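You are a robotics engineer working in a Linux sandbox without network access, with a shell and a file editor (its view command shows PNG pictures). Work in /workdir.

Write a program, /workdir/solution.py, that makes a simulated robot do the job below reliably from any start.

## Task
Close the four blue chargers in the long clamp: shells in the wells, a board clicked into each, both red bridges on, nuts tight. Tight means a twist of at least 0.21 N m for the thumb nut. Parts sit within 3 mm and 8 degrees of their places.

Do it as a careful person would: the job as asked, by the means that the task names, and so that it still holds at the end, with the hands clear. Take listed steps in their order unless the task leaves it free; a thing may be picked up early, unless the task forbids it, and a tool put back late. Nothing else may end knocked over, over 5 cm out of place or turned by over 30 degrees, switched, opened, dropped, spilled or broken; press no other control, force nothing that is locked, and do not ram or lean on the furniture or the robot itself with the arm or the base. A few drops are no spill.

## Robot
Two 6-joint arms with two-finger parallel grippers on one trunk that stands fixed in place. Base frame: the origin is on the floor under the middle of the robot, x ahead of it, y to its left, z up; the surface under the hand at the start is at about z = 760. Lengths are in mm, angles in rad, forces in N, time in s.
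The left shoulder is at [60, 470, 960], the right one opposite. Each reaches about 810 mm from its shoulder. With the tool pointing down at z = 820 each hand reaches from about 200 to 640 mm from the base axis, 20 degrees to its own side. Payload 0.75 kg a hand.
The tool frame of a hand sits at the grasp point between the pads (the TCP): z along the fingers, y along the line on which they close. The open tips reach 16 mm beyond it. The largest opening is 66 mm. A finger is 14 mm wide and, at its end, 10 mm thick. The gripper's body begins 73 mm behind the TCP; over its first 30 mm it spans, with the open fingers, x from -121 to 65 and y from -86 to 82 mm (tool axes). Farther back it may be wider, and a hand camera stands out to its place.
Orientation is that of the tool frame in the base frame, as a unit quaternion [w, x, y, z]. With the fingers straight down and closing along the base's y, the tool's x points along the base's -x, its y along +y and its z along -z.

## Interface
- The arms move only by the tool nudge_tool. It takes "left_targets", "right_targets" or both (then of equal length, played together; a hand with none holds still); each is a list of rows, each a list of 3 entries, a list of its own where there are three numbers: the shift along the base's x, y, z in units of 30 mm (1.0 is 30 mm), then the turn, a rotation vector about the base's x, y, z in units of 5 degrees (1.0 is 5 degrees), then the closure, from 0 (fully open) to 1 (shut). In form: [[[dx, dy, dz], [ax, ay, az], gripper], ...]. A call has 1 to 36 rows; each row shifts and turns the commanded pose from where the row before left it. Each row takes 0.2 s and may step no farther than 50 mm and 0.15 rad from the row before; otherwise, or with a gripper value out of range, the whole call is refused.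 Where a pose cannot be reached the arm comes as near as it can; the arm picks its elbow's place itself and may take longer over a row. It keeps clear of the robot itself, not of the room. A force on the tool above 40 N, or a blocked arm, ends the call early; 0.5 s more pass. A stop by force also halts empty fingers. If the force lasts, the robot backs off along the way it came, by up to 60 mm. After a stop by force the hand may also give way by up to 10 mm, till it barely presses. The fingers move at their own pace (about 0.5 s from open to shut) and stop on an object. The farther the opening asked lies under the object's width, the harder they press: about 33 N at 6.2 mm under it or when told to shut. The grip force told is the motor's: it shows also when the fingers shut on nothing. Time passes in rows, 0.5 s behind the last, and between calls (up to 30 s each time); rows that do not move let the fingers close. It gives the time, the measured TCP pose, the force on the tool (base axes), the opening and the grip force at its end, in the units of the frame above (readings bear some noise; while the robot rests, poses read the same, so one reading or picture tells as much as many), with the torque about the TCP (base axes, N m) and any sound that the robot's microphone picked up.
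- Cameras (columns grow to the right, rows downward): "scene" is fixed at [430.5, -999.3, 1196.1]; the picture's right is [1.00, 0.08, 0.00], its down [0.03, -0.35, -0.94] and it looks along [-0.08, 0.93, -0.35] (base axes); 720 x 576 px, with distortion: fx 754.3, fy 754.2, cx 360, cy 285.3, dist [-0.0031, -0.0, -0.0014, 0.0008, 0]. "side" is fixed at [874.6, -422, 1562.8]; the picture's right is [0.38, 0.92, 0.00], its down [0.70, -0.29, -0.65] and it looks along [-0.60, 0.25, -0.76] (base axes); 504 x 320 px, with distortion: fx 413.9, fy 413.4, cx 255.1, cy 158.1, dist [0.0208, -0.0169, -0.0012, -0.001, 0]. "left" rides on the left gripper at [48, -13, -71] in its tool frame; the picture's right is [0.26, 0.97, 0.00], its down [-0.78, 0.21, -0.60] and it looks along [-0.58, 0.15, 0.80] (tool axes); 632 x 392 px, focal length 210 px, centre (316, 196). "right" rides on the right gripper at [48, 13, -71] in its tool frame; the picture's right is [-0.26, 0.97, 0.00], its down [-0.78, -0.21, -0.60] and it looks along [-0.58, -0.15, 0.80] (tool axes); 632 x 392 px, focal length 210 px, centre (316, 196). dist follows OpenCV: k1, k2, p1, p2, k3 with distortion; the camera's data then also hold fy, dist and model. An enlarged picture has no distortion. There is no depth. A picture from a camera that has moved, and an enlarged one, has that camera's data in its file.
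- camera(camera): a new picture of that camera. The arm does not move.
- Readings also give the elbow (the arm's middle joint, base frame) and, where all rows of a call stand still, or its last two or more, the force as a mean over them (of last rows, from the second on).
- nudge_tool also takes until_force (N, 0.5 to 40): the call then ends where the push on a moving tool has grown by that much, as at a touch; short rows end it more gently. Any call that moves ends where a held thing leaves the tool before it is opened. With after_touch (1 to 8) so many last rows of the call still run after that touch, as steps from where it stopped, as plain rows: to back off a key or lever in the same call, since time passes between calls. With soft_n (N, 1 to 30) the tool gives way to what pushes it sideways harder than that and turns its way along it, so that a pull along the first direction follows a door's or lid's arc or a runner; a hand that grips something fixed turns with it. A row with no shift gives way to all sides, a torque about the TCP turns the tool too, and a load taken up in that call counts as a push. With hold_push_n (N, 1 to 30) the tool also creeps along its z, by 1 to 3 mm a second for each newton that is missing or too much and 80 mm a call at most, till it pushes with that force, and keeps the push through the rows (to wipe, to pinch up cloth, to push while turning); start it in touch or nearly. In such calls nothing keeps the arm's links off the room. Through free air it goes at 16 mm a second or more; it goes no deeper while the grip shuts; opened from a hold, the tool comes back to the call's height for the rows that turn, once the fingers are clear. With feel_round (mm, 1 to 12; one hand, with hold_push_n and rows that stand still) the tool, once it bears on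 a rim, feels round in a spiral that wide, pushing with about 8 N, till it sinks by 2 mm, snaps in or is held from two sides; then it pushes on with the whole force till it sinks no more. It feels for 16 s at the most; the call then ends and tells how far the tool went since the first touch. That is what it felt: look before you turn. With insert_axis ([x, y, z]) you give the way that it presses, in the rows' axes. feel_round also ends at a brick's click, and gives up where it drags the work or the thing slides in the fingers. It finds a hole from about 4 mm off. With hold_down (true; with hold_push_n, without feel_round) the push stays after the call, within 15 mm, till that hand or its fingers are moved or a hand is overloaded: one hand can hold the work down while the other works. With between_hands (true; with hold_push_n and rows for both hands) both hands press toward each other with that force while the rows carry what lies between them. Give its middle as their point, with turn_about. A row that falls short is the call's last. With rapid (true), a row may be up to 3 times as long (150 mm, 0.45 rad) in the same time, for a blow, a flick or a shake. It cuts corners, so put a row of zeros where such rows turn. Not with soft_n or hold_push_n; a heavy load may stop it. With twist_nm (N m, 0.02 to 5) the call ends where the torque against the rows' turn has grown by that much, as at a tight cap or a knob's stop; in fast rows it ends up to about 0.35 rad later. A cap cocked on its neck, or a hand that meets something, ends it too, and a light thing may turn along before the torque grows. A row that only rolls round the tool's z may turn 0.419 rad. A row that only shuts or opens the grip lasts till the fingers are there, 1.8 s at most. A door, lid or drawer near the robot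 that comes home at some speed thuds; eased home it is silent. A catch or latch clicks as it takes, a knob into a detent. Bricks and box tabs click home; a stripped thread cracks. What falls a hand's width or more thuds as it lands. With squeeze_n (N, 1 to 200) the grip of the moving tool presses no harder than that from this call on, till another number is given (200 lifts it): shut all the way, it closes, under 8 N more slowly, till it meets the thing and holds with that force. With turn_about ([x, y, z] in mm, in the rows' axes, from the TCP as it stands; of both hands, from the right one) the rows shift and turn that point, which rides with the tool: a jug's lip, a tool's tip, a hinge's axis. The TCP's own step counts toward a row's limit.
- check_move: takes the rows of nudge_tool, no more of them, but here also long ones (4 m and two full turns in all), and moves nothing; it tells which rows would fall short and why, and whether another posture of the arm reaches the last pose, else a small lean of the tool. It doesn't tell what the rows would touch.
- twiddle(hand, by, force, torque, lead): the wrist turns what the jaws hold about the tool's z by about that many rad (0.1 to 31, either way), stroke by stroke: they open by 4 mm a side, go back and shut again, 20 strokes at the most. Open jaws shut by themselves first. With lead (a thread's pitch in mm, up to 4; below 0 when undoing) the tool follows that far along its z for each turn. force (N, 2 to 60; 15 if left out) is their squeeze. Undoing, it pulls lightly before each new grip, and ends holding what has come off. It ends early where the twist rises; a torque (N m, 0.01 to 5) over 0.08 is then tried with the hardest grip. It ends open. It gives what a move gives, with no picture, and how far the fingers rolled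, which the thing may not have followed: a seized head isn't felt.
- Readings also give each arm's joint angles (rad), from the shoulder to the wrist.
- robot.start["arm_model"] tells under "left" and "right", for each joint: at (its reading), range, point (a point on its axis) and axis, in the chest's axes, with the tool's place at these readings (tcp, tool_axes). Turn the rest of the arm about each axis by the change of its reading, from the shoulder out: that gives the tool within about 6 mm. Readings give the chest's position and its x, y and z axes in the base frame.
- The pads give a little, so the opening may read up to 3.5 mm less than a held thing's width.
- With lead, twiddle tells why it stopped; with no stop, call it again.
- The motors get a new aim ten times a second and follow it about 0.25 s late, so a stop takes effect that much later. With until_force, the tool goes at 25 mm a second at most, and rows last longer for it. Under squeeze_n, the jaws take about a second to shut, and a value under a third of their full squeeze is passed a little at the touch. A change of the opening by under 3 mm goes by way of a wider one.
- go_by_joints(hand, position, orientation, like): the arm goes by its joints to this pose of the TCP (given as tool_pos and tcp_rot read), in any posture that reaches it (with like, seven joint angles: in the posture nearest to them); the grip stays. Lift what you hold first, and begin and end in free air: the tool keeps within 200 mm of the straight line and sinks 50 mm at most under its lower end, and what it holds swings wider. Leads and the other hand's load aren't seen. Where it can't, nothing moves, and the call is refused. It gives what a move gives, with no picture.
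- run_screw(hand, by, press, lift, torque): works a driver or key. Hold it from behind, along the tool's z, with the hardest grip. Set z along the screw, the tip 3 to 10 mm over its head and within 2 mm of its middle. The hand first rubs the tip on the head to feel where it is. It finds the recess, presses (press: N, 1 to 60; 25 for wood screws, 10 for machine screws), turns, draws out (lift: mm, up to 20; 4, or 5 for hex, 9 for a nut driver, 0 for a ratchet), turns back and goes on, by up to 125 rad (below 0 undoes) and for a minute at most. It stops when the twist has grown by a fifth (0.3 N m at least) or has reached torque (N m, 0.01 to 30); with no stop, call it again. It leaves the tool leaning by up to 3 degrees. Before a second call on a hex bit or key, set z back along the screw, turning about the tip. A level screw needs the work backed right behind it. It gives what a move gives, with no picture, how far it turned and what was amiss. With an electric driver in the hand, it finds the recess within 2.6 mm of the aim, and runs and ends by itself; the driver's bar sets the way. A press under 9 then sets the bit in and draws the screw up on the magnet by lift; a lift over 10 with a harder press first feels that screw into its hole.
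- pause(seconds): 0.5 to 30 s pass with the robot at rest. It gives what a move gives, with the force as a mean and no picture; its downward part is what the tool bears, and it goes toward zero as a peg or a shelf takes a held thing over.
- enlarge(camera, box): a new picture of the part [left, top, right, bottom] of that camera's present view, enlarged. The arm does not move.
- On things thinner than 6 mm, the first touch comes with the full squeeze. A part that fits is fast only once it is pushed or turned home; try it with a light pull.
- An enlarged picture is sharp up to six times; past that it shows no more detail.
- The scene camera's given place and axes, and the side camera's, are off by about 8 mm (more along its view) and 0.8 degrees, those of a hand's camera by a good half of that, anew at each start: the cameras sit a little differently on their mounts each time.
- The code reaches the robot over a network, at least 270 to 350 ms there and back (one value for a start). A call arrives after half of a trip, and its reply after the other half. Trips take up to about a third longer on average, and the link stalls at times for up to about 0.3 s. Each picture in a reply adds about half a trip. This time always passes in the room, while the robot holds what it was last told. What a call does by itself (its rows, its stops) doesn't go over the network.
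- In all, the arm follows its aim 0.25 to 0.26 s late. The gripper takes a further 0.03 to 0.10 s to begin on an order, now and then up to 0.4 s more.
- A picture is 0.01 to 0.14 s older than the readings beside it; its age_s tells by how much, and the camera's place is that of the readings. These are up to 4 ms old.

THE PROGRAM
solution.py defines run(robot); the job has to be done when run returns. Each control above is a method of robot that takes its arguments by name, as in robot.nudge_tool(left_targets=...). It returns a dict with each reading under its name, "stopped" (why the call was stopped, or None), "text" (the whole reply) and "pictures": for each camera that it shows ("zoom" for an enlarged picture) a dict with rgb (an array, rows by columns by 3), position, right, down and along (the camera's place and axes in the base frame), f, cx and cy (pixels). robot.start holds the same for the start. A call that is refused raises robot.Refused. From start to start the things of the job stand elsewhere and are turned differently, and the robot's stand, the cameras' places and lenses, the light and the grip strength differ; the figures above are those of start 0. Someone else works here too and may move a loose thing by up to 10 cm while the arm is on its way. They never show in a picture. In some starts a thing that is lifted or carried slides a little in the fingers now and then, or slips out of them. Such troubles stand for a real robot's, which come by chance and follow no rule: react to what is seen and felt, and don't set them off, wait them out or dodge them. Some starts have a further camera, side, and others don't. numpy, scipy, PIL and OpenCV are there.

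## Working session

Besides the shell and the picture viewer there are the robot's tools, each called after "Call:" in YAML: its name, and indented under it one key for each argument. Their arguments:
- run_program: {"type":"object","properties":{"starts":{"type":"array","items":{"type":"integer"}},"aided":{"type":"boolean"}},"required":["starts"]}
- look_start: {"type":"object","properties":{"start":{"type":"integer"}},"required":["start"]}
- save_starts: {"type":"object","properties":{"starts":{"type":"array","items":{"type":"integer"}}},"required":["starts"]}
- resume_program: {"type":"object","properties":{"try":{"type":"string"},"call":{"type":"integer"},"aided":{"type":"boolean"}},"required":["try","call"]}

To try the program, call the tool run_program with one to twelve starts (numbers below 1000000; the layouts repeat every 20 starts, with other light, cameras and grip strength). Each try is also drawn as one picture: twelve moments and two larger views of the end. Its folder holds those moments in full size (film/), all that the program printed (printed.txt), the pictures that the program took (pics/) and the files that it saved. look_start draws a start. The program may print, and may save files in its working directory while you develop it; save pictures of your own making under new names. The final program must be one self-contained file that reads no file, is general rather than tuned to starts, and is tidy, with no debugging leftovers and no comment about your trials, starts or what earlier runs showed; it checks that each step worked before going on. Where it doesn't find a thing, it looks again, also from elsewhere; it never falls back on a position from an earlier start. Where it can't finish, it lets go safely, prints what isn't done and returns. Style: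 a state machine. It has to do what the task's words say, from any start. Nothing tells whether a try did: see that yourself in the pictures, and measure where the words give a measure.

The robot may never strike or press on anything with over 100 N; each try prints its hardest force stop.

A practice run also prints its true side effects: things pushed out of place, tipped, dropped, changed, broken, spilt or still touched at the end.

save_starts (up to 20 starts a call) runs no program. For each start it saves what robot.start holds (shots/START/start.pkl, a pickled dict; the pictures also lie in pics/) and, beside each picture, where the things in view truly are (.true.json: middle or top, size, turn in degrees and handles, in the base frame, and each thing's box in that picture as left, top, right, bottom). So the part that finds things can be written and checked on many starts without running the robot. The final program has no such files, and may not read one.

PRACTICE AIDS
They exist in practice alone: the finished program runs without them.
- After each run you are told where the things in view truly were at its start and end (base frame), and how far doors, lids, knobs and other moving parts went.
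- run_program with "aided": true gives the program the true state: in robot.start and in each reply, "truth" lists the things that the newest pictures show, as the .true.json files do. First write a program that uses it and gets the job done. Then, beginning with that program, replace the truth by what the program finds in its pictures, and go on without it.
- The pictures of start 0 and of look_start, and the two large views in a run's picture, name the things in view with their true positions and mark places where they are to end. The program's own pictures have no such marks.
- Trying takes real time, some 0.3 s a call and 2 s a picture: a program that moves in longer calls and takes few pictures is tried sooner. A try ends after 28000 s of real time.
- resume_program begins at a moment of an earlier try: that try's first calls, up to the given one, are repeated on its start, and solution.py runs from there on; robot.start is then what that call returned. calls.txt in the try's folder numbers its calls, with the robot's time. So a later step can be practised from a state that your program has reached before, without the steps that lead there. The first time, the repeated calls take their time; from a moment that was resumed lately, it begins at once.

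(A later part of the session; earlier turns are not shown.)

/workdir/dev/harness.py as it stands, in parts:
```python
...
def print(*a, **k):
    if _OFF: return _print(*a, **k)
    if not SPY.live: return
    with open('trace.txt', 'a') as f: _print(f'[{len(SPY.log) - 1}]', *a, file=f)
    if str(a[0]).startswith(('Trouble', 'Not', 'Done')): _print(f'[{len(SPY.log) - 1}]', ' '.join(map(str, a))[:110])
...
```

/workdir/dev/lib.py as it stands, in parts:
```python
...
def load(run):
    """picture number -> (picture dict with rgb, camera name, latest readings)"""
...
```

```bash
cd /workdir; cat src/40_shapes.py src/50_hand.py
```

```text
# ------------------------------------------------------------------ shapes
# Each thing has its origin in the middle of its top face and its length along y.

TABLE = 760.0


def finger_outline(opening):
    """The fingers' edges as a hand's own camera sees them, in the tool frame."""
    tip, heel, front = np.array([4.9, 0.08, 14.79]), np.array([-1.36, 0.08, 14.79]), np.array([8.0, 2.19, 15.76])
    edges = np.vstack([line(front, front + [6.18, 12.99, -30], 20, GREEN), line(heel, tip, 4, GREEN),
                       line(heel + [-16.38, 4.59, -45], heel, 20, GREEN)])
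    edges[:, 1] += opening / 2
    return np.vstack([edges, edges * [1, -1, 1, -1, 1, -1, 1, 1, 1]])


def finger_corners(opening):
    finger = np.array([[8, 0, 16], [8, 2.2, 16], [-1.4, 0, 15], [-1.4, 2.2, 15], [14, 15, -14], [24, 5, -42],
                       [24, 36, -42], [-34, 7, -75], [-34, 45, -75]]) + [0, opening / 2, 0]
    return finger, finger * [1, -1, 1]


def hand_surface(opening):
    """Points on the fingers and on the undersides of their rail, the camera and the motor."""
    fingers = [np.linspace(a, b, 8) for finger in finger_corners(opening) for a, b in combinations(finger, 2)]
    return np.vstack([*fingers, lattice(span(32, 8), span(88, 8), [-73]), lattice(span(16, 8) + 50, span(32, 8), [-68]),
                      lattice(span(36, 9) - 86, span(45, 9), [-92])])


def paleness(rgb):
    red, green, _ = np.moveaxis(rgb, -1, 0)
    return np.clip(np.minimum((red / green - 0.78) / 0.1, (1.6 - red / green) / 0.1), -1, 1)


def blueness(rgb):
    _, green, blue = np.moveaxis(rgb, -1, 0)
    return np.clip((blue / green - 1.25) / 0.15, -1, 1)


def redness(rgb):
    red, green, blue = np.moveaxis(rgb, -1, 0)
    return np.clip((red / np.maximum(green, blue) - 1.35) / 0.25, -1, 1)


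def brassiness(rgb):
    red, _, blue = np.moveaxis(rgb, -1, 0)
    return np.minimum(paleness(rgb), np.maximum((red / blue - 1.05) / 0.1, (blue > 215) - 1))


def tray_colours(rgb):
    return np.maximum(paleness(rgb), blueness(rgb))


@dataclass(eq=False)
class Kind:
    name: str
    half: tuple             # half its width and length
    height: float
    outline: np.ndarray     # the edges of its top face
    colour: object          # gives 1 for its colour and -1 for others
    patch: float = 0.0      # how far along y from the middle that colour shows
    bite: float = 0.0       # how far the fingertips go under its top
    spins: tuple = (0,)     # turns about z that leave it the same
    hole: np.ndarray = None
    foot: tuple = ()        # lower edges that the camera of the holding hand sees
    skirt: float = 0.0      # how far down the sides look like the top face
    play: tuple = (6, 6, 0.7, 0.7, 0.7, 5)     # how far its pose may be from where it was last seen

    @property
    def opening(self):
        return 2 * self.half[0] + 13

    def edges(self, eye):
        """The outline as seen from a place in the thing's frame: a skirt in view shows by its lower edge."""
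        edges = self.outline.copy()
        near = np.cross(eye - edges[:, :3], edges[:, 3:6])[:, 2] > 0
        edges[near & ~edges[:, 6:].any(1), 2] -= self.skirt
        return edges

    def body(self, pose):
        return block(pose, self.half, -self.height, -0.5)


WELLS, POSTS, POCKETS = (101.0, 29.0, -29.0, -101.0), (65.0, -65.0), (-90.0, -30.0, 30.0, 90.0)
POST_HALF, STUD_TOP, TAB_HALF, TAB_HEIGHT = (4.5, 4.5), 50.5, (13.0, 160.0), 7.0

CLAMP = Kind("clamp", (30.1, 135.0), 35.5, np.vstack(
    [rectangle((30.1, 135.0), 0, 5, RED)] + [placed(shift(y=y), stadium((12.45, 21.05), 0, 3.5, -RED)) for y in WELLS]),
    paleness)
TRAY = Kind("tray", (52.7, 125.2), 29.0, rectangle((52.7, 125.2), 0, 5, RED), tray_colours)
SHELL = Kind("shell", (10.0, 19.0), 57.0, stadium((8.55, 17.95), 0, 2, -BLUE), blueness, patch=15, bite=22,
             foot=stadium((9.8, 19.2), -39.5, 1.5, (BLUE - RED) / 2)[18:27])
SOCKET = rectangle((2.55, 6.2), 0, 1.2, -GREEN)
BASE_PLATE = rectangle((7.05, 15.3), -39, 1.5, 2 * GREEN - RED - BLUE)
BOARD = Kind("board", (7.95, 18.2), 40.0, np.vstack([stadium((7.9, 18.1), 0, 2.5, ANY_CHANGE), SOCKET]), paleness,
             patch=12, bite=16, hole=SOCKET, foot=BASE_PLATE[BASE_PLATE[:, 1] > 10], skirt=3.4)
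SQUARE_HOLE, ROUND_HOLE = rectangle((5.55, 5.55), 0, 2.5, -RED), stadium((4.05, 4.05), 0, 1.5, -RED)
BRIDGE = Kind("bridge", (11.0, 53.9), 14.0, np.vstack([rectangle((11.0, 53.9), 0, 3, (RED - GREEN) / 2), SQUARE_HOLE]),
              redness, patch=45, bite=12, spins=(0, 180))
NUT = Kind("nut", (14.0, 14.0), 16.0, np.vstack([stadium((13.4, 13.4), 0, 2.5, ANY_CHANGE), ROUND_HOLE]),
           brassiness, patch=9, bite=13, spins=tuple(range(0, 360, 15)), hole=ROUND_HOLE,
           play=(6, 6, 1, 8, 8, 0.1))
EMPTY_POCKETS = {SHELL: stadium((11.15, 20.5), 0, 4, -RED), BOARD: rectangle((7.2, 17.8), 0, 4, -RED)}


@dataclass(eq=False)
class Part:
    """A part, at a pose in the frame of what carries it: a fixture, a hand or (None) the table."""
    kind: Kind
    carrier: object
    local: np.ndarray


@dataclass(eq=False)
class Seat(Part):
    """A place for a part, which it enters at a depth above its end; it may stop short by the leeway."""
    depth: float
    leeway: float = 3.5


RIM, CAP_TOP = 26.0, 29.0     # heights of a seated shell and of its clicked board over the clamp
SHELL_SEATS = [Seat(SHELL, CLAMP, shift(0, y, RIM), 17) for y in WELLS]
BOARD_SEATS = [Seat(BOARD, CLAMP, shift(0, y, CAP_TOP), 38, leeway=19) for y in WELLS]
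BRIDGE_SEATS = [Seat(BRIDGE, CLAMP, shift(0, y, CAP_TOP + BRIDGE.height), 22) for y in POSTS]
NUT_SEATS = [Seat(NUT, CLAMP, shift(0, y, CAP_TOP + BRIDGE.height + NUT.height), 7, leeway=9.5) for y in POSTS]
JOB = SHELL_SEATS + BOARD_SEATS + BRIDGE_SEATS + NUT_SEATS
TRAY_POCKETS = ([Seat(SHELL, TRAY, shift(27, y, 33), 15) for y in POCKETS]
                + [Seat(BOARD, TRAY, shift(-27, y, 21.8), 18) for y in POCKETS])
RESTS = TRAY_POCKETS + SHELL_SEATS[:1] + [Seat(BRIDGE, TRAY, shift(0, y, BRIDGE.height), 0) for y in (-95, -60, 0, 60, 95)]


# ------------------------------------------------------------------ a hand and its camera


class Hand(Arm):
    """An arm with the camera that rides on it."""

    def __init__(self, link, name):
        super().__init__(link, name)
        self.told_mount = invert(self.told) @ Shot(link.robot.start["pictures"][name]).pose
        self.mount = self.told_mount
        self.load = None

    def placing(self, pose):
        """The tool's pose that puts the load at this pose."""
        return pose @ invert(self.load.local)

    def check_hold(self):
        if self.opening < self.load.kind.half[0]:
            part, self.load = self.load, None
            raise Trouble(f"the {part.kind.name} has slipped out of the fingers")

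    def holds_askew(self):
        """Whether the load's axis is too far from the wrist's to be turned about it."""
        return lean_of(self.load.local @ DOWN) > 5 or norm(self.load.local[:2, 3]) > 3.5

    def picture(self):
        return self.link.call("camera", camera=self.name)["pictures"][self.name]

    def develop(self, picture):
        shot = Shot(picture)
        shot.hand, shot.joints = self, self.joints_at(shot.pose @ invert(self.told_mount))
        self.situate(shot)
        for body in finger_corners(self.opening):
            shot.cover(carry(shot.tool, body))
        return shot

    def situate(self, shot):
        shot.tool = self.pose_at(shot.joints + self.offsets)
        shot.pose = shot.tool @ self.mount

    def find_mount(self, pictures):
        """How the camera truly sits on the hand, from the fingers in these pictures."""
        shot = Shot(pictures[0])
        shot.rgb = np.mean([60 * np.log(p["rgb"] + np.float32(10)) for p in pictures], axis=0)
        shot.pose = self.told_mount
        model = finger_outline(self.opening)
        moves = moves_about(shot.pose, span(10, 1), span(10, 1), span(20, 2), [0], [0], [0])
        tool = shot.search(model, np.eye(4), moves)
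        fit = shot.fit(model, tool, shot.pose, [3, 3, 6, 0.25, 0.25, 0.25], expected=np.eye(4))
        return fit._replace(pose=invert(fit.pose) @ self.told_mount)


class Atlas:
    """A Kalman filter over both arms' joint offsets, their cameras' mounts and the two fixtures' places."""

    SLOTS = {"right": np.arange(12), "left": np.arange(12, 24), "clamp": np.arange(24, 27), "tray": np.arange(27, 30)}
    OFFSET_SPREAD = [1.0, 1.0, 1.0, 2.5, 2.5, 2.5]
    FIT_SPREAD = [0.3, 0.3, 0.4, 0.1, 0.15, 0.05]
    DRIFT = 0.1     # degrees of offset that a radian of joint travel may bring

    def __init__(self, hands):
        self.hands, self.known, self.seen_at = hands, set(), {}
        self.state = np.zeros(30)
        self.spread = np.diag(np.square((self.OFFSET_SPREAD + [3, 3, 6, 0.25, 0.25, 0.25]) * 2 + [100, 100, 30] * 2))

    def pose(self, fixture, state=None):
        x, y, yaw = (self.state if state is None else state)[self.SLOTS[fixture.name]]
        return shift(x, y, TABLE + fixture.height) @ turn(z=yaw)

    def reset(self, slots, values, covariance):
        self.state[slots] = values
        self.spread[slots], self.spread[:, slots] = 0, 0
        self.spread[np.ix_(slots, slots)] = covariance
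        self.publish()

    def set_mount(self, hand, fit):
        self.reset(self.SLOTS[hand.name][6:], as_vector(invert(hand.told_mount) @ fit.pose), invert(fit.information))

    def set_place(self, fixture, pose):
        self.reset(self.SLOTS[fixture.name], [*pose[:2, 3], heading(pose)], np.diag(np.square([60, 60, 20])))
        self.known.add(fixture)

    def loosen(self, fixture):
        """Allows for a loose fixture's having been nudged."""
        slots = self.SLOTS[fixture.name]
        self.spread[slots, slots] += np.square([3, 3, 1.5])

    def publish(self):
        for hand in self.hands:
            own = self.state[self.SLOTS[hand.name]]
            hand.offsets, hand.mount = np.radians(own[:6]), hand.told_mount @ as_pose(own[6:])

    def linearise(self, shot, fixture, pose, state):
        """How far from the given pose the fixture should appear in the shot, and the slopes of that."""
        hand, slots = shot.hand, self.SLOTS[shot.hand.name]

        def apparent(values):
            camera = hand.pose_at(shot.joints + np.radians(values[slots[:6]])) @ hand.told_mount
            camera = camera @ as_pose(values[slots[6:]])
            return as_vector(invert(pose) @ shot.pose @ invert(camera) @ self.pose(fixture, values))

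        here, slopes = apparent(state), np.zeros((6, 30))
        for slot in (*slots, *self.SLOTS[fixture.name]):
            slopes[:, slot] = (apparent(state + 0.01 * np.eye(30)[slot]) - here) / 0.01
        return here, slopes

    def doubt(self, shot, fixture):
        """The covariance of where the fixture will appear in the shot."""
        slots = self.SLOTS[shot.hand.name][:6]
        travel = abs(shot.joints - self.seen_at.get(shot.hand.name, shot.joints)).sum()
        self.spread[slots, slots] += self.DRIFT ** 2 * travel
        self.seen_at[shot.hand.name] = shot.joints
        slopes = self.linearise(shot, fixture, self.pose(fixture), self.state)[1]
        return slopes @ self.spread @ slopes.T + np.diag(np.square(self.FIT_SPREAD))

    def learn(self, shot, fixture, fit):
        """Takes in a fit of the fixture, unless it is too far from what was expected."""
        noise = 4 * invert(fit.information) + np.diag(np.square(self.FIT_SPREAD))
        state = self.state
        for _ in range(3):
            here, slopes = self.linearise(shot, fixture, fit.pose, state)
            surprise = slopes @ (state - self.state) - here
            weights = invert(slopes @ self.spread @ slopes.T + noise)
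            gain = self.spread @ slopes.T @ weights
            state = self.state + gain @ surprise
        if surprise @ weights @ surprise > 60:
            return False
        self.state, self.spread = state, self.spread - gain @ slopes @ self.spread
        self.publish()
        shot.hand.situate(shot)
        return True
```

```bash
cd /workdir; cat src/60_survey.py src/70_bench.py src/80_plans.py
```

```text
# ------------------------------------------------------------------ finding things from afar

CELL = 2.0
PLAN_X, PLAN_Y = np.arange(170, 660, CELL), np.arange(-640, 480, CELL)


def plan_view(shot, height):
    """The picture laid on a level plane, and where that plane is seen steeply enough."""
    points = lattice(PLAN_X, PLAN_Y, [TABLE + height]).reshape(len(PLAN_X), len(PLAN_Y), 3)
    pixels = shot.project(points)
    steep = norm(points[..., :2] - shot.eye[:2], axis=2) < 1.5 * (shot.eye[2] - TABLE - height)
    return sample(shot.rgb, pixels) + 1, (sample(shot.free, pixels) > 0.9) & steep


def stencil(half, margin, yaw):
    """Masks of a turned rectangle and of the margin round it."""
    steps = span(norm(half) + margin, CELL)
    local = carry(turn(z=-yaw), lattice(steps, steps, [0]))[:, :2].reshape(len(steps), len(steps), 2)
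    beyond = (abs(local) - half).max(2)
    inside, around = beyond < 0, (beyond > 2) & (beyond < margin)
    return (inside / inside.sum()).astype(np.float32), (around / around.sum()).astype(np.float32)


def matches(shot, kind, yaws, count):
    """The poses on the table at which the shot best shows a patch of the kind's size and colour."""
    rgb, seen = plan_view(shot, kind.height)
    evidence = (np.clip(kind.colour(rgb), -1, 1) * seen).astype(np.float32)
    scores = []
    for yaw in yaws:
        inside, around = stencil(kind.half, 14, yaw)
        scores.append(cv2.filter2D(evidence, -1, inside - around, borderType=cv2.BORDER_CONSTANT) / 2)
    best, poses = np.max(scores, axis=0), []
    while len(poses) < count and best.max() > 0.35:
        i, j = np.unravel_index(best.argmax(), best.shape)
        yaw = yaws[np.argmax([score[i, j] for score in scores])]
        poses.append(shift(PLAN_X[i], PLAN_Y[j], TABLE + kind.height) @ turn(z=yaw))
        cv2.circle(best, (int(j), int(i)), int(max(kind.half[0], 25) / CELL), -1, -1)
    return poses


# ------------------------------------------------------------------ what lies where


def shows(shot, kind, fit, least_support):
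    """Whether a fitted outline has the edges, the hole and the colour of its kind."""
    if fit.support < least_support or fit.count < 0.3 * len(kind.outline):
        return False
    if kind.hole is not None and shot.fit(kind.hole, fit.pose, fit.pose, [0.1] * 6, reaches=(2,)).support < 0.5:
        return False
    patches = carry(fit.pose, [[0, kind.patch, 0], [0, -kind.patch, 0]])
    return bool(np.all(kind.colour(sample(shot.rgb, shot.project(patches)) + 1)[shot.sees(patches)] > -0.5))


class Bench:
    """What is known of the fixtures and the parts, kept up from the hands' pictures."""

    def __init__(self, hands):
        self.atlas = Atlas(hands)
        self.parts = [Part(pocket.kind, TRAY, pocket.local) for pocket in TRAY_POCKETS]
        self.fitted = []        # the parts that are in their final places
        self.spots = []         # places on the mat, each with how far round it the mat is bare

    def frame_of(self, carrier):
        if isinstance(carrier, Hand):
            return carrier.pose
        return self.atlas.pose(carrier) if carrier else np.eye(4)

    def pose(self, part):
        return self.frame_of(part.carrier) @ part.local

    def place(self, part, carrier, pose):
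        part.carrier, part.local = carrier, invert(self.frame_of(carrier)) @ pose

    def pick_up(self, part, hand, pose):
        """Books a part as held; the pads draw it to their middle and square it up."""
        self.place(part, hand, pose)
        x, _, z = part.local[:3, 3]
        axis = part.local[:3, 2]
        part.local = shift(x, 0, z) @ turn(y=np.degrees(np.arctan2(-axis[0], -axis[2]))) @ invert(ACROSS)
        hand.load = part

    def put_down(self, hand, carrier, pose):
        self.place(hand.load, carrier, pose)
        hand.load = None

    def located(self, part):
        return part.carrier not in (CLAMP, TRAY) or part.carrier in self.atlas.known

    def still_at(self, part, pose):
        return self.located(part) and norm(gap(pose, self.pose(part))[:3]) < 20

    def occupant(self, seat):
        return next((part for part in self.parts if part.kind is seat.kind and part.carrier is seat.carrier
                     and norm(part.local[:2, 3] - seat.local[:2, 3]) < 20), None)

    def spares(self, seat):
        """The parts whose place is known and that may be brought to a seat; one that sits badly in it comes first."""
        if not self.located(seat):
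            return []
        parts = [part for part in self.parts if part.kind is seat.kind and part not in self.fitted and self.located(part)]
        return [self.occupant(seat)] if self.occupant(seat) else parts

    def blocks(self, *left_out):
        blocks = [fixture.body(self.atlas.pose(fixture)) for fixture in self.atlas.known]
        if CLAMP in self.atlas.known:
            clamp = self.atlas.pose(CLAMP)
            blocks += [block(clamp @ shift(y=y), POST_HALF, 0, STUD_TOP) for y in POSTS]
            blocks.append(block(clamp, TAB_HALF, -CLAMP.height, TAB_HEIGHT - CLAMP.height))
        return blocks + [part.kind.body(self.pose(part)) for part in self.parts
                         if part not in left_out and self.located(part)]

    def outline(self, fixture):
        if fixture is CLAMP:
            return CLAMP.outline
        return np.vstack([TRAY.outline] + [
            placed(pocket.local, pocket.kind.outline[::2]) if self.occupant(pocket)
            else placed(shift(*pocket.local[:2, 3]), EMPTY_POCKETS[pocket.kind]) for pocket in TRAY_POCKETS])

    def observe(self, shot):
        """Learns from the fixtures in a shot. The tray is loose: if it does not show where it was, it is sought anew."""
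        for fixture in (CLAMP, TRAY):
            if fixture in self.atlas.known and self.follow(shot, fixture):
                continue
            if fixture is TRAY:
                self.atlas.known.discard(TRAY)
            self.discover(shot, fixture)

    def follow(self, shot, fixture):
        """Fits a fixture near its known place; false if enough of it is in view and does not fit."""
        expected = self.atlas.pose(fixture)
        outline = shot.exposed(self.outline(fixture), expected, self.blocks())
        if len(shot.visible(outline, expected)) < 50:
            return True
        doubt = self.atlas.doubt(shot, fixture)
        x, y, z, _, _, yaw = np.clip(2.5 * np.sqrt(np.diag(doubt)), [6, 6, 0, 0, 0, 0], [28, 28, 8, 0, 0, 3])
        step = max(x, y, 12) / 12
        moves = moves_about(expected, span(x, step), span(y, step), span(z, 4), [0], [0], span(yaw, 1.5))
        pose = shot.search(outline, expected, moves, width=1.5 * step ** 0.5)
        fit = shot.fit(outline, pose, expected, 4 * doubt, reaches=(7, 5, 3, 2), expected=expected)
        return fit.support > 0.6 and self.atlas.learn(shot, fixture, fit)

    def discover(self, shot, fixture):
        outline, fits = self.outline(fixture), []
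        for pose in matches(shot, fixture, np.arange(-42, 43, 6), 2):
            moves = moves_about(pose, span(8, 2.6), span(24, 3), span(20, 10), [0], [0], span(3, 3))
            pose = shot.search(outline, pose, moves, width=2.5)
            fits.append(shot.fit(outline, pose, pose, [20, 20, 15, 3, 3, 5], reaches=(10, 7, 5, 3, 2)))
        ends = lattice([0], [-fixture.half[1], fixture.half[1]], [0])
        fits = [fit for fit in fits if fit.support > 0.8 and fit.count > 0.6 * len(fixture.outline)
                and shot.sees(carry(fit.pose, ends)).any()]
        if not fits:
            return False
        fit = max(fits, key=lambda fit: fit.support * fit.count)
        if fixture not in self.atlas.known:
            self.atlas.set_place(fixture, fit.pose)
        return self.atlas.learn(shot, fixture, fit)

    def measure(self, shot, kind, expected, reach, spread, part=None, least_support=0.6):
        """The pose of a part that is within reach of where it is expected, or None."""
        edges = shot.exposed(kind.edges(carry(invert(expected), shot.eye)), expected, self.blocks(part))
        moves = moves_about(expected, span(reach, 1), span(reach, 1), [0], [0], [0], span(min(reach, 6), 3))
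        fit = shot.fit(edges, shot.search(edges, expected, moves), expected, spread, expected=expected)
        return fit.pose if shows(shot, kind, fit, least_support) else None

    def confirm(self, shot, part, reach=8, spread=(5, 5, 0.7, 0.7, 0.7, 5)):
        """Corrects a resting part's pose from the shot; tells whether it is there."""
        pose = self.measure(shot, part.kind, self.pose(part), reach, spread, part)
        if pose is not None:
            self.place(part, part.carrier, pose)
        return pose is not None

    def confirm_load(self, shot):
        """Corrects how the load lies between the pads, where it can slide and swivel; tells whether it is seen."""
        hand, kind, expected = shot.hand, shot.hand.load.kind, self.pose(shot.hand.load)
        shot.uncover()
        shot.cover(carry(shot.tool, finger_corners(hand.opening)[hand.side < 0]), margin=0.5)
        edges, pivot, spread = kind.edges(carry(invert(expected), shot.eye)), expected @ shift(z=-6), [0.4, 5, 5, 8, 0.4, 0.6]
        pose = shot.search(edges, expected, moves_about(pivot, [0], span(8, 1), span(16, 1), span(20, 4), [0], [0]))
        fit = shot.fit(edges, pose, pivot, spread, expected=expected)
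        if len(kind.foot) and carry(invert(fit.pose), shot.eye)[1] > 28:
            fit = shot.fit(np.vstack([edges, kind.foot]), fit.pose, pivot, spread, reaches=(7, 4, 3, 2), expected=expected)
        seen = shows(shot, kind, fit, 0.6)
        if seen:
            self.place(hand.load, hand, fit.pose)
        return seen

    def recount(self, shot, kind):
        """Adds the parts of a kind that the shot shows in pockets that were thought empty."""
        for pocket in TRAY_POCKETS:
            if pocket.kind is kind and TRAY in self.atlas.known and not self.occupant(pocket):
                if self.measure(shot, kind, self.pose(pocket), 2, [1, 1, 0.5, 0.5, 0.5, 2], None, 0.7) is not None:
                    self.parts.append(Part(kind, TRAY, pocket.local))

    def spot(self, shot, kind):
        """Adds the bridges or nuts that the shot shows on the table."""
        yaws, spread = (np.arange(-90, 90, 7.5), [8, 8, 1, 1, 1, 6]) if kind is BRIDGE else ([0], [6, 6, 1, 6, 6, 0.1])
        for pose in matches(shot, kind, yaws, 4):
            if clearance([pose[:3, 3]], self.blocks()) > 8.5:
                pose = self.measure(shot, kind, pose, 8, spread, None, 0.75)
                if pose is not None and clearance([pose[:3, 3]], self.blocks()) > 8.5:
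                    self.parts.append(Part(kind, None, pose))

    def take_stock(self, shot):
        """Adds the loose parts and the bare places that the shot shows."""
        for kind in (BRIDGE, NUT):
            self.spot(shot, kind)
        rgb, seen = plan_view(shot, 0)
        bare = seen & (rgb[..., 1] > 1.2 * rgb[..., 0]) & (rgb[..., 1] > rgb[..., 2]) & (PLAN_X > 190)[:, None]
        room = cv2.distanceTransform(bare.astype(np.uint8), cv2.DIST_L2, 5) * CELL
        self.spots += [(PLAN_X[i], PLAN_Y[j], room[i, j]) for i, j in np.argwhere(room > 40) if i % 10 == j % 10 == 0]


# ------------------------------------------------------------------ choosing hands and grips

HOVER = 26.0                # a held part waits this far over the mouth of its seat
TILTS = range(0, 41, 4)     # a hand reaches farther with its fingers leaning outward
RELAY_COST = 14.0           # in degrees of tilt

Plan = namedtuple("Plan", "cost hand part spin grip seat")


def gripping(kind, tilt=0.0, along=0.0):
    """The tool's pose on a part: closing across it, the camera toward its +y."""
    return shift(0, along, -kind.bite / 3) @ turn(x=tilt) @ ACROSS @ shift(z=2 / 3 * kind.bite - TIP_Z)


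def facing(hand):
    """Seats are taken so that the hand leans, and its camera looks, toward the other hand's side."""
    return turn(z=0 if hand.name == "right" else 180)


class Planner:
    def __init__(self, bench, right, left):
        self.bench, self.right, self.left = bench, right, left

    def strain(self, hand, tool, kind, blocks):
        """What speaks against a pose of the tool: infinite if it is out of reach or meets something."""
        lifted = shift(z=35) @ tool
        if not (hand.reaches(tool) and hand.reaches(lifted)):
            return np.inf
        room = clearance(carry(tool, hand_surface(kind.opening)), blocks)
        return 4 * max(6 - room, 0) + 0.8 * max(22 - hand.stretch(lifted), 0) if room > -2 else np.inf

    def end_strain(self, hand, seat, grip, blocks):
        return self.strain(hand, self.bench.pose(seat) @ shift(z=seat.leeway) @ facing(hand) @ grip, seat.kind, blocks)

    def moves(self, hand, part, seats):
        """The ways in which one hand can bring a part to one of the seats."""
        kind, pose, blocks = part.kind, self.bench.pose(part), self.bench.blocks(part)
        spins = [turn(z=spin) @ facing(hand) for spin in kind.spins]
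        for tilt in TILTS:
            ways = []
            for along in (0, -15, 15, -30, 30) if kind is BRIDGE else (0,):
                grip = gripping(kind, tilt, along)
                starts = [self.strain(hand, pose @ spin @ grip, kind, blocks)
                          + abs(wrap(heading(pose @ spin @ facing(hand)))) / 100 for spin in spins]
                for seat in seats if min(starts) < np.inf else ():
                    if not (tilt and seat in NUT_SEATS):
                        cost = tilt + abs(along) / 2 + min(starts) + self.end_strain(hand, seat, grip, blocks)
                        ways += [Plan(cost, hand, part, spins[np.argmin(starts)], grip, seat)] * int(cost < np.inf)
            yield from ways
            if len({way.seat for way in ways if way.cost < tilt + 6}) == len(seats):
                return

    def onward_cost(self, rest, seat):
        stand_in = Part(rest.kind, rest.carrier, rest.local)
        return min((way.cost for way in self.moves(self.right, stand_in, [seat])), default=np.inf)

    def rests(self, kind):
        """Where a part can be left for another grip."""
        seats = [rest for rest in RESTS if rest.kind is kind and self.bench.located(rest)]
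        if kind in (BRIDGE, NUT):
            roomy = {(x, y) for x, y, room in self.bench.spots if room > kind.half[1] + 12}
            nearest = sorted(roomy, key=lambda spot: np.hypot(spot[0] - 300, spot[1] + (kind is NUT) * 200))
            seats += [Seat(kind, None, shift(x, y, TABLE + kind.height), 0) for x, y in nearest[:4]]
        return [rest for rest in seats if not self.bench.occupant(rest)]

    def route(self, seat):
        """The best next move toward filling the seat, directly or by way of a rest; None if there is none."""
        spares = self.bench.spares(seat)
        ways = [way for hand in (self.right, self.left)[:1 + (seat.kind is SHELL)] for part in spares
                for way in self.moves(hand, part, [seat])]
        if spares and min((way.cost for way in ways), default=np.inf) > 24:
            onward = {rest: self.onward_cost(rest, seat) for rest in self.rests(seat.kind) if rest is not seat}
            rests = [rest for rest, cost in onward.items() if cost < np.inf]
            for hand, part in product((self.left, self.right), spares if rests else ()):
                if hand is self.left or part.carrier is None:
                    ways += [way._replace(cost=RELAY_COST + max(way.cost, onward[way.seat]) + way.cost / 10)
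                             for way in self.moves(hand, part, rests)]
        return min(ways, key=lambda way: way.cost, default=None)

    def detour(self, plan, seat):
        """The plan for a part that is already held, changed to end at a rest on its way to the seat; or None."""
        blocks = self.bench.blocks(plan.part)
        ways = [plan._replace(cost=self.end_strain(plan.hand, rest, plan.grip, blocks) + self.onward_cost(rest, seat),
                              seat=rest) for rest in self.rests(seat.kind)]
        return min((way for way in ways if way.cost < np.inf), key=lambda way: way.cost, default=None)

    def forecast(self, seats):
        """The cost of filling these seats in this order."""
        parts, fitted, total = self.bench.parts, self.bench.fitted, 0.0
        self.bench.parts, self.bench.fitted = [replace(part) for part in parts], []
        for seat in seats:
            for _ in range(3):
                plan = self.route(seat)
                total += plan.cost if plan else 1000
                if plan:
                    plan.part.carrier, plan.part.local = plan.seat.carrier, plan.seat.local
                if plan and plan.seat is seat:
                    self.bench.fitted.append(plan.part)
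                    break
        self.bench.parts, self.bench.fitted = parts, fitted
        return total

    def well_order(self):
        """A leaning hand wants empty wells behind it, but the well nearest the tray may be needed as a rest."""
        return min((SHELL_SEATS, SHELL_SEATS[1:] + SHELL_SEATS[:1]), key=self.forecast)
```

```bash
cd /workdir; cat src/30_pictures.py
```

```text
# ------------------------------------------------------------------ pictures and outlines
# An outline is an array with one row for each sample of an edge: its point, its tangent, and
# the mix of colours that rises toward the inside (on the tangent's left, seen from the camera).

RED, GREEN, BLUE = np.eye(3)
ANY_CHANGE = np.zeros(3)


def outline(points, tangents, colour):
    return np.c_[points, tangents, np.tile(colour, (len(points), 1))]


def line(start, end, count, colour):
    start, way = np.array(start, float), np.subtract(end, start)
    along = (np.arange(count)[:, None] + 1.0) / (count + 1)
    return outline(start + way * along, np.tile(way / norm(way), (count, 1)), colour)


def rectangle(half, z, spacing, colour):
    corners = [np.array([sx * half[0], sy * half[1], z]) for sx, sy in ((-1, -1), (1, -1), (1, 1), (-1, 1))]
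    return np.vstack([line(a, b, max(int(norm(b - a) / spacing), 2), colour)
                      for a, b in zip(corners, corners[1:] + corners[:1])])


def stadium(half, z, spacing, colour):
    """An oblong along y with round ends; with equal halves, a circle."""
    radius, straight = half[0], half[1] - half[0]
    count = int(np.pi * radius / spacing) + 1
    angle = (np.arange(count) + 0.5) / count * np.pi
    cos, sin = np.cos(angle), np.sin(angle)
    end = outline(np.c_[radius * cos, straight + radius * sin, z + 0 * cos], np.c_[-sin, cos, 0 * cos], colour)
    if straight > 0:
        side = line((radius, -straight, z), (radius, straight, z), int(2 * straight / spacing), colour)
        end = np.vstack([side, end])
    return np.vstack([end, placed(turn(z=180), end)])


def placed(pose, edges):
    return np.c_[carry(pose, edges[:, :3]), edges[:, 3:6] @ pose[:3, :3].T, edges[:, 6:]]


Block = namedtuple("Block", "pose half")


def block(pose, half, low, high):
    return Block(pose @ shift(z=(low + high) / 2), np.array([*half, (high - low) / 2]))


def corners(body):
    return carry(body.pose, lattice(*[(-half, half) for half in body.half]))


def clearance(points, blocks):
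    """The least distance from the points to the blocks; negative inside one."""
    least = np.inf
    for pose, half in blocks:
        beyond = abs(carry(invert(pose), points)) - half
        least = min(least, (norm(np.maximum(beyond, 0), axis=1) + np.minimum(beyond.max(1), 0)).min())
    return least


def in_sight(points, eye, blocks):
    """Which points no block hides from the eye."""
    clear = np.ones(len(points), bool)
    for pose, half in blocks:
        back = invert(pose)
        start, way = carry(back, points), carry(back, eye) - carry(back, points) + 1e-9
        crossings = np.stack([(-half - start) / way, (half - start) / way])
        enter, leave = crossings.min(0).max(1), crossings.max(0).min(1)
        clear &= (enter > leave) | (leave < 0) | (enter > 1)
    return clear


def sample(image, pixels):
    pixels = np.asarray(pixels, np.float32)
    flat = pixels.reshape(len(pixels), -1, 2)
    values = cv2.remap(image, flat, None, cv2.INTER_LINEAR, borderMode=cv2.BORDER_REPLICATE)
    return values.reshape(pixels.shape[:-1] + image.shape[2:])


Fit = namedtuple("Fit", "pose support count information")


class Shot:
    """One picture, with the pose of its camera and the part of it that the fingers leave free."""

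    def __init__(self, picture):
        axes = np.transpose([picture["right"], picture["down"], picture["along"]])
        self.pose = frame(picture["position"], axes)
        self.focal, self.centre = picture["f"], np.array([picture["cx"], picture["cy"]]) - 0.5
        self.rgb = picture["rgb"].astype(np.float32)
        self.free = np.zeros(self.rgb.shape[:2], np.float32)
        self.uncover()

    @property
    def eye(self):
        return self.pose[:3, 3]

    def project(self, points):
        ahead = carry(invert(self.pose), points)
        depth = ahead[..., 2:]
        return np.where(depth > 5, ahead[..., :2] / np.maximum(depth, 5) * self.focal + self.centre, -1e4)

    def sees(self, points):
        return sample(self.free, self.project(points)) > 0.9

    def uncover(self):
        self.free[3:-3, 3:-3] = 1

    def cover(self, points, margin=3):
        """Marks the convex body with these corner points as hiding what lies behind it."""
        hull = cv2.convexHull(self.project(points).round().astype(np.int32))
        cv2.fillConvexPoly(self.free, hull, 0)
        cv2.polylines(self.free, [hull], True, 0, int(2 * margin * self.focal / 210) + 1)

    def traces(self, edges):
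        """Pixels of the samples, and the unit steps across them toward the inside."""
        pixels = self.project(edges[:, :3])
        along = self.project(edges[:, :3] + 0.05 * edges[:, 3:6]) - pixels
        along /= norm(along, axis=1, keepdims=True) + 1e-12
        return pixels, along @ [[0, -1], [1, 0]]

    def rise(self, edges, pixels, across, width):
        """How steeply each edge's colour rises at these pixels, given as (edge, candidate, 2)."""
        step = across[:, None] * width
        change = sample(self.rgb, pixels + step) - sample(self.rgb, pixels - step)
        colours = edges[:, None, 6:]
        return np.where(colours.any(2), (change * colours).sum(2), norm(change, axis=2) / 2)

    def measure(self, edges, reach):
        """Where the picture's edges lie within reach of the samples, and how far each is trusted."""
        pixels, across = self.traces(edges)
        offsets = span(reach + 1, 0.5)
        probes = pixels[:, None] + offsets[:, None] * across[:, None]
        sideways = (across @ [[0, 1], [-1, 0]])[:, None]
        rise = sum(self.rise(edges, probes + k * sideways, across, 0.75) for k in (-1, 0, 1)) / 3
        before, here, after = rise[:, :-2], rise[:, 1:-1], rise[:, 2:]
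        merit = np.where((here >= before) & (here > after), here * np.exp(-0.5 * (offsets[1:-1] / reach) ** 2), -1)
        best = np.arange(len(edges)), merit.argmax(1)
        bend = np.minimum(before[best] - 2 * here[best] + after[best], -1e-6)
        offset = offsets[1:-1][best[1]] + 0.25 * np.clip((before[best] - after[best]) / bend, -1, 1)
        trust = np.where(merit[best] > 3, np.minimum(here[best] / 15, 1), 0)
        return pixels + offset[:, None] * across, across, trust

    def exposed(self, model, pose, blocks):
        """The part of an outline that no block hides when it lies at this pose."""
        return model[in_sight(carry(pose, model[:, :3]), self.eye, blocks)]

    def visible(self, model, pose):
        edges = placed(pose, model)
        return edges[self.sees(edges[:, :3])] if len(edges) else edges

    def lengths(self, edges):
        """How much edge in the picture each sample stands for."""
        return np.minimum(norm(np.gradient(self.project(edges[:, :3]), axis=0), axis=1), 8)

    def search(self, model, pose, moves, width=1.5):
        """Of the poses move @ pose, the one whose outline lies best on the picture's edges."""
        edges = self.visible(model, pose)
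        if len(edges) < 8:
            return pose
        along = np.cumsum(self.lengths(edges))
        edges = edges[np.unique(np.searchsorted(along, np.linspace(0, along[-1], 100)))]
        pixels = self.project((edges[:, :3] @ moves[:, :3, :3].reshape(-1, 3).T).reshape(len(edges), -1, 3)
                              + moves[:, :3, 3])
        rise = self.rise(edges, pixels, self.traces(edges)[1], width) * sample(self.free, pixels)
        return moves[np.clip(rise, -10, 30).sum(0).argmax()] @ pose

    def fit(self, model, pose, pivot, spread, reaches=(4, 3, 2), expected=None):
        """Fits a pose to the edges, as a shift and turn of the expected one in the pivot's frame."""
        expected = pose if expected is None else expected
        prior = np.linalg.inv(spread if np.ndim(spread) == 2 else np.diag(np.square(spread, dtype=float)))
        support, edges, information = 0.0, [], np.zeros((6, 6))
        for reach in reaches:
            edges = self.visible(model, pose)
            if len(edges) < 6:
                return Fit(pose, 0.0, 0, prior)
            found, across, trust = self.measure(edges, reach)
            points = carry(invert(pose), edges[:, :3])
            for _ in range(4):
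                ahead = carry(invert(self.pose) @ pose, points)
                miss = ((self.project(carry(pose, points)) - found) * across).sum(1)
                slope = np.c_[across, -(across * ahead[:, :2]).sum(1) / ahead[:, 2]] * self.focal / ahead[:, 2:]
                slope = slope @ (invert(self.pose) @ pivot)[:3, :3]
                slope = np.c_[slope, np.radians(np.cross(carry(invert(pivot) @ pose, points), slope))]
                weight = trust / (1 + (miss / (0.25 * reach)) ** 2)
                information = slope.T @ (slope * weight[:, None])
                strayed = as_vector(invert(pivot) @ pose @ invert(expected) @ pivot)
                step = np.linalg.solve(information + prior, slope.T @ (weight * miss) + prior @ strayed)
                pose = pivot @ as_pose(-step) @ invert(pivot) @ pose
            support = float(np.average(trust * (abs(miss) < 1.0), weights=self.lengths(edges)))
        return Fit(pose, support, len(edges), information + prior)


def moves_about(pivot, *axes):
    """All combinations of these shifts along x, y, z and turns about them, in the pivot's frame."""
    steps = lattice(*axes)
    moves = np.tile(np.eye(4), (len(steps), 1, 1))
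    moves[:, :3, 3] = steps[:, :3]
    moves[:, :3, :3] = Rotation.from_rotvec(steps[:, 3:], degrees=True).as_matrix()
    return pivot @ moves @ invert(pivot)
```

```bash
cd /workdir; python3 - <<'E'
import pickle
for n in (140,143,153,156):
    log=pickle.load(open(f'runs/026_start{n}/log.pkl','rb'))
    print(n,len(log),[(i,r['heard']) for i,(a,k,r) in enumerate(log) if r.get('heard')])
E
for n in 140 153; do grep -v -e confirm -e lower -e ' load ' runs/026_start$n/trace.txt | cut -c1-260; done
```

```text
140 629 [(129, 'snap'), (180, 'snap'), (321, 'pop'), (353, 'pop'), (423, 'snap'), (449, 'snap')]
143 620 [(144, 'snap'), (192, 'snap'), (326, 'pop'), (459, 'snap')]
153 636 [(130, 'snap'), (180, 'snap'), (281, 'pop'), (285, 'pop'), (353, 'snap'), (422, 'snap')]
156 640 [(132, 'snap'), (183, 'snap'), (304, 'pop'), (308, 'pop'), (444, 'snap'), (561, 'snap')]
[10] == 0 shell right cost 0 tilt 0 along 0 from (460 -158 822) to clamp (0 101 26)
[48] == 1 shell right cost 0 tilt 0 along 0 from (456 -99 822) to clamp (0 29 26)
[82] == 2 board right cost 0 tilt 0 along 0 from (405 -162 811) to clamp (0 101 29)
[134] == 3 board right cost 0 tilt 0 along 0 from (402 -101 811) to clamp (0 29 29)
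[185] == 4 bridge right cost 0 tilt 0 along 0 from (292 -20 775) to clamp (0 65 43)
[191] Trouble: the bridge is not where it was.
[194] == 4 bridge right cost 0 tilt 0 along 0 from (305 8 775) to clamp (0 65 43)
[232] == 5 nut right cost 1 tilt 0 along 0 from (386 -281 776) to clamp (0 65 59)
[312]    rolls 10 2.6:0.02 2.6:0.07 2.6:0.04 -1.3:-0.04 2.6:0.03 2.6:0.01 2.6:0.04 2.6:0.05 2.6:0.10 2.6:0.12 2.6:0.10 2.6:0.18 grip 12.4
[321]    heard pop
[334]    rolls 10 -2.0:-0.00 -1.9:0.20 -1.8:0.32 -1.6:0.34 -1.5:0.32 -1.4:0.25 -1.3:0.28 -1.2:0.26 -1.0:0.32 -0.9:0.29 -0.8:0.27 -0.7:0.34 -0.6:0.35 -0.4:0.34 -0.3:0.39 -0.2:0.41 grip 27.3
[335]  > finish
[336]    TRUTH tight [('shell', [460.0, -350.0, 792.0], -90.0, 0), ('shell', [461.0, -280.0, 792.0], -91.0, 0), ('ridge', [461.0, -315.0, 831.0], 90.0, 0), ('board', [460.0, -350.0, 804.0], -89.0, 0), ('board', [461.0, -280.0, 804.0], -88.0, 0), ('b nut', [460
[336]  > straddle
[353]    heard pop
[354]    undo 0 0.3 -0.06785623517875547
[363]    undo 1 1.1 -0.09258845858918734
[368]    undo 2 1.8 0.0030227165324043254
[373]    undo 3 2.6 0.03162568684409201
[378]    undo 4 3.7 0.0016228313150605492
[383]    undo 5 4.6 -0.028010339661787325
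[388]    undo 6 5.6 -0.03903260094614039
[393]    undo 7 6.5 -0.010021772488491471
[398]    TRUTH nut off [('shell', [460.0, -350.0, 792.0], -90.0, 0), ('shell', [461.0, -280.0, 792.0], -91.0, 0), ('ridge', [461.0, -315.0, 831.0], 90.0, 0), ('board', [460.0, -350.0, 804.0], -89.0, 0), ('board', [461.0, -280.0, 804.0], -88.0, 0), ('b nut', [4
[411] == 6 bridge right cost 0 tilt 0 along 0 from (455 -313 838) to clamp (0 65 43)
[450]    pull after w 0.0
[453]    pulled w 0.0
[454]    TRUTH lifted after [('shell', [460.0, -350.0, 792.0], -90.0, 0), ('shell', [459.0, -280.0, 792.0], -90.0, 0), ('board', [460.0, -350.0, 804.0], -89.0, 0), ('board', [459.0, -280.0, 804.0], -88.0, 0)]
[464]    TRUTH down after [('shell', [460.0, -350.0, 792.0], -90.0, 0), ('shell', [459.0, -280.0, 792.0], -90.0, 0), ('board', [460.0, -350.0, 804.0], -89.0, 0), ('board', [459.0, -280.0, 804.0], -88.0, 0)]
[495]    reclick heard ''
[515]    pull reclicked w 0.0
[518]    pulled w 0.0
[519]    TRUTH lifted reclicked [('shell', [460.0, -350.0, 792.0], -90.0, 0), ('shell', [461.0, -278.0, 792.0], -90.0, 0), ('board', [460.0, -350.0, 804.0], -89.0, 0), ('board', [461.0, -278.0, 804.0], -88.0, 0)]
[533]    TRUTH down reclicked [('shell', [460.0, -350.0, 792.0], -90.0, 0), ('shell', [460.0, -278.0, 792.0], -89.0, 0), ('board', [460.0, -350.0, 804.0], -89.0, 0), ('board', [460.0, -278.0, 804.0], -87.0, 0)]
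[549]    pull after w 0.0
[553]    pulled w 0.0
[554]    TRUTH lifted after [('shell', [460.0, -350.0, 792.0], -90.0, 0), ('shell', [460.0, -278.0, 792.0], -89.0, 0), ('board', [460.0, -350.0, 804.0], -89.0, 0), ('board', [460.0, -278.0, 804.0], -87.0, 0)]
[565]    TRUTH down after [('shell', [460.0, -350.0, 792.0], -90.0, 0), ('shell', [460.0, -278.0, 792.0], -89.0, 0), ('board', [460.0, -350.0, 804.0], -89.0, 0), ('board', [460.0, -278.0, 804.0], -87.0, 0)]
[597]    reclick heard ''
[611]    pull reclicked w 0.0
[615]    pulled w 0.0
[616]    TRUTH lifted reclicked [('shell', [461.0, -349.0, 792.0], -90.0, 0), ('shell', [460.0, -278.0, 792.0], -89.0, 0), ('board', [461.0, -349.0, 804.0], -89.0, 0), ('board', [460.0, -278.0, 804.0], -87.0, 0)]
[627]    TRUTH down reclicked [('shell', [461.0, -349.0, 792.0], -90.0, 0), ('shell', [460.0, -278.0, 792.0], -89.0, 0), ('board', [461.0, -349.0, 804.0], -89.0, 0), ('board', [460.0, -278.0, 804.0], -87.0, 0)]
[628] Done: the four chargers are closed in the clamp and both nuts are tight.
[10] == 0 shell right cost 0 tilt 0 along 0 from (401 -88 822) to clamp (0 101 26)
[48] == 1 shell right cost 0 tilt 0 along 0 from (402 -27 822) to clamp (0 29 26)
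[84] == 2 board right cost 0 tilt 0 along 0 from (347 -86 811) to clamp (0 101 29)
[134] == 3 board right cost 0 tilt 0 along 0 from (349 -25 811) to clamp (0 29 29)
[184] == 4 bridge right cost 2 tilt 0 along 0 from (273 -33 774) to clamp (0 65 43)
[222] == 5 nut right cost 0 tilt 0 along 0 from (471 -103 776) to clamp (0 65 59)
[281]    heard pop
[285]    heard pop
[286]    rolls 8 2.6:0.01 2.6:0.05 2.6:0.03 2.6:0.03 2.6:0.06 2.6:0.05 2.6:0.01 2.6:0.10 2.6:0.15 grip 11.8
[333]    rolls 8 -2.0:-0.02 -1.9:0.21 -1.8:0.19 -1.6:0.21 -1.5:0.13 -1.4:0.20 -1.3:0.27 -1.2:0.25 -1.0:0.25 -0.9:0.47 -0.8:0.37 -0.7:0.17 -0.6:0.11 -0.4:0.37 -0.3:0.36 -0.2:0.23 -0.1:0.12 0.0:0.26 0.2:0.48 0.3:0.31 0.4:0.15 0.5:0.18 0.6:0.47 0.8:0.35 0.9:0.18 
[334]  > finish
[335]    TRUTH tight [('shell', [411.0, -251.0, 792.0], -91.0, 0), ('shell', [410.0, -178.0, 792.0], -90.0, 0), ('ridge', [410.0, -215.0, 831.0], -90.0, 0), ('board', [410.0, -251.0, 804.0], -91.0, 0), ('board', [410.0, -178.0, 804.0], -89.0, 0), ('b nut', [41
[335]  > straddle
[354]    undo 0 -0.3 -0.026551490860691213
[363]    undo 1 0.8 -0.07273230116181867
[368]    undo 2 1.6 -0.0064170924254563985
[373]    undo 3 2.6 0.0008684911915751152
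[378]    undo 4 3.8 -0.04160328329400392
[383]    undo 5 4.5 -0.017992982877020423
[388]    undo 6 5.6 -0.03905114859906704
[393]    undo 7 6.8 0.008837067425686525
[398]    TRUTH nut off [('shell', [410.0, -251.0, 792.0], -91.0, 0), ('shell', [410.0, -178.0, 792.0], -90.0, 0), ('ridge', [410.0, -215.0, 832.0], -90.0, 0), ('board', [410.0, -251.0, 804.0], -91.0, 0), ('board', [410.0, -178.0, 804.0], -89.0, 0), ('b nut', [
[411] == 6 bridge right cost 0 tilt 0 along 0 from (409 -219 838) to clamp (0 65 43)
[464]    pull after w 15.7
[468]    pulled w 15.7
[469]    TRUTH lifted after [('shell', [410.0, -251.0, 792.0], -91.0, 0), ('shell', [410.0, -178.0, 801.0], -90.0, 1), ('board', [410.0, -251.0, 804.0], -91.0, 0), ('board', [410.0, -178.0, 813.0], -89.0, 1)]
[480]    TRUTH down after [('shell', [410.0, -251.0, 792.0], -91.0, 0), ('shell', [410.0, -179.0, 792.0], -91.0, 0), ('board', [410.0, -251.0, 804.0], -91.0, 0), ('board', [410.0, -179.0, 804.0], -90.0, 0)]
[510]    reclick heard ''
[521]    pull reclicked w 0.1
[524]    pulled w 0.1
[525]    TRUTH lifted reclicked [('shell', [410.0, -251.0, 792.0], -91.0, 0), ('shell', [410.0, -177.0, 792.0], -90.0, 0), ('board', [410.0, -251.0, 804.0], -91.0, 0), ('board', [410.0, -177.0, 804.0], -89.0, 0)]
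[535]    TRUTH down reclicked [('shell', [410.0, -251.0, 792.0], -91.0, 0), ('shell', [410.0, -177.0, 792.0], -90.0, 0), ('board', [410.0, -251.0, 804.0], -91.0, 0), ('board', [410.0, -177.0, 804.0], -89.0, 0)]
[552]    pull after w 15.8
[556]    pulled w 15.8
[557]    TRUTH lifted after [('shell', [411.0, -250.0, 803.0], -90.0, 0), ('shell', [410.0, -177.0, 792.0], -90.0, 0), ('board', [411.0, -250.0, 815.0], -90.0, 0), ('board', [410.0, -177.0, 804.0], -89.0, 0)]
[572]    TRUTH down after [('shell', [410.0, -251.0, 792.0], -90.0, 0), ('shell', [410.0, -177.0, 792.0], -90.0, 0), ('board', [410.0, -251.0, 804.0], -90.0, 0), ('board', [410.0, -177.0, 804.0], -89.0, 0)]
[602]    reclick heard ''
[619]    pull reclicked w 0.1
[623]    pulled w 0.1
[624]    TRUTH lifted reclicked [('shell', [411.0, -249.0, 792.0], -90.0, 0), ('shell', [410.0, -177.0, 792.0], -90.0, 0), ('board', [411.0, -249.0, 804.0], -90.0, 0), ('board', [410.0, -177.0, 804.0], -89.0, 0)]
[634]    TRUTH down reclicked [('shell', [410.0, -249.0, 792.0], -90.0, 0), ('shell', [410.0, -177.0, 792.0], -90.0, 0), ('board', [410.0, -249.0, 804.0], -90.0, 0), ('board', [410.0, -177.0, 804.0], -89.0, 0)]
[635] Done: the four chargers are closed in the clamp and both nuts are tight.
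```

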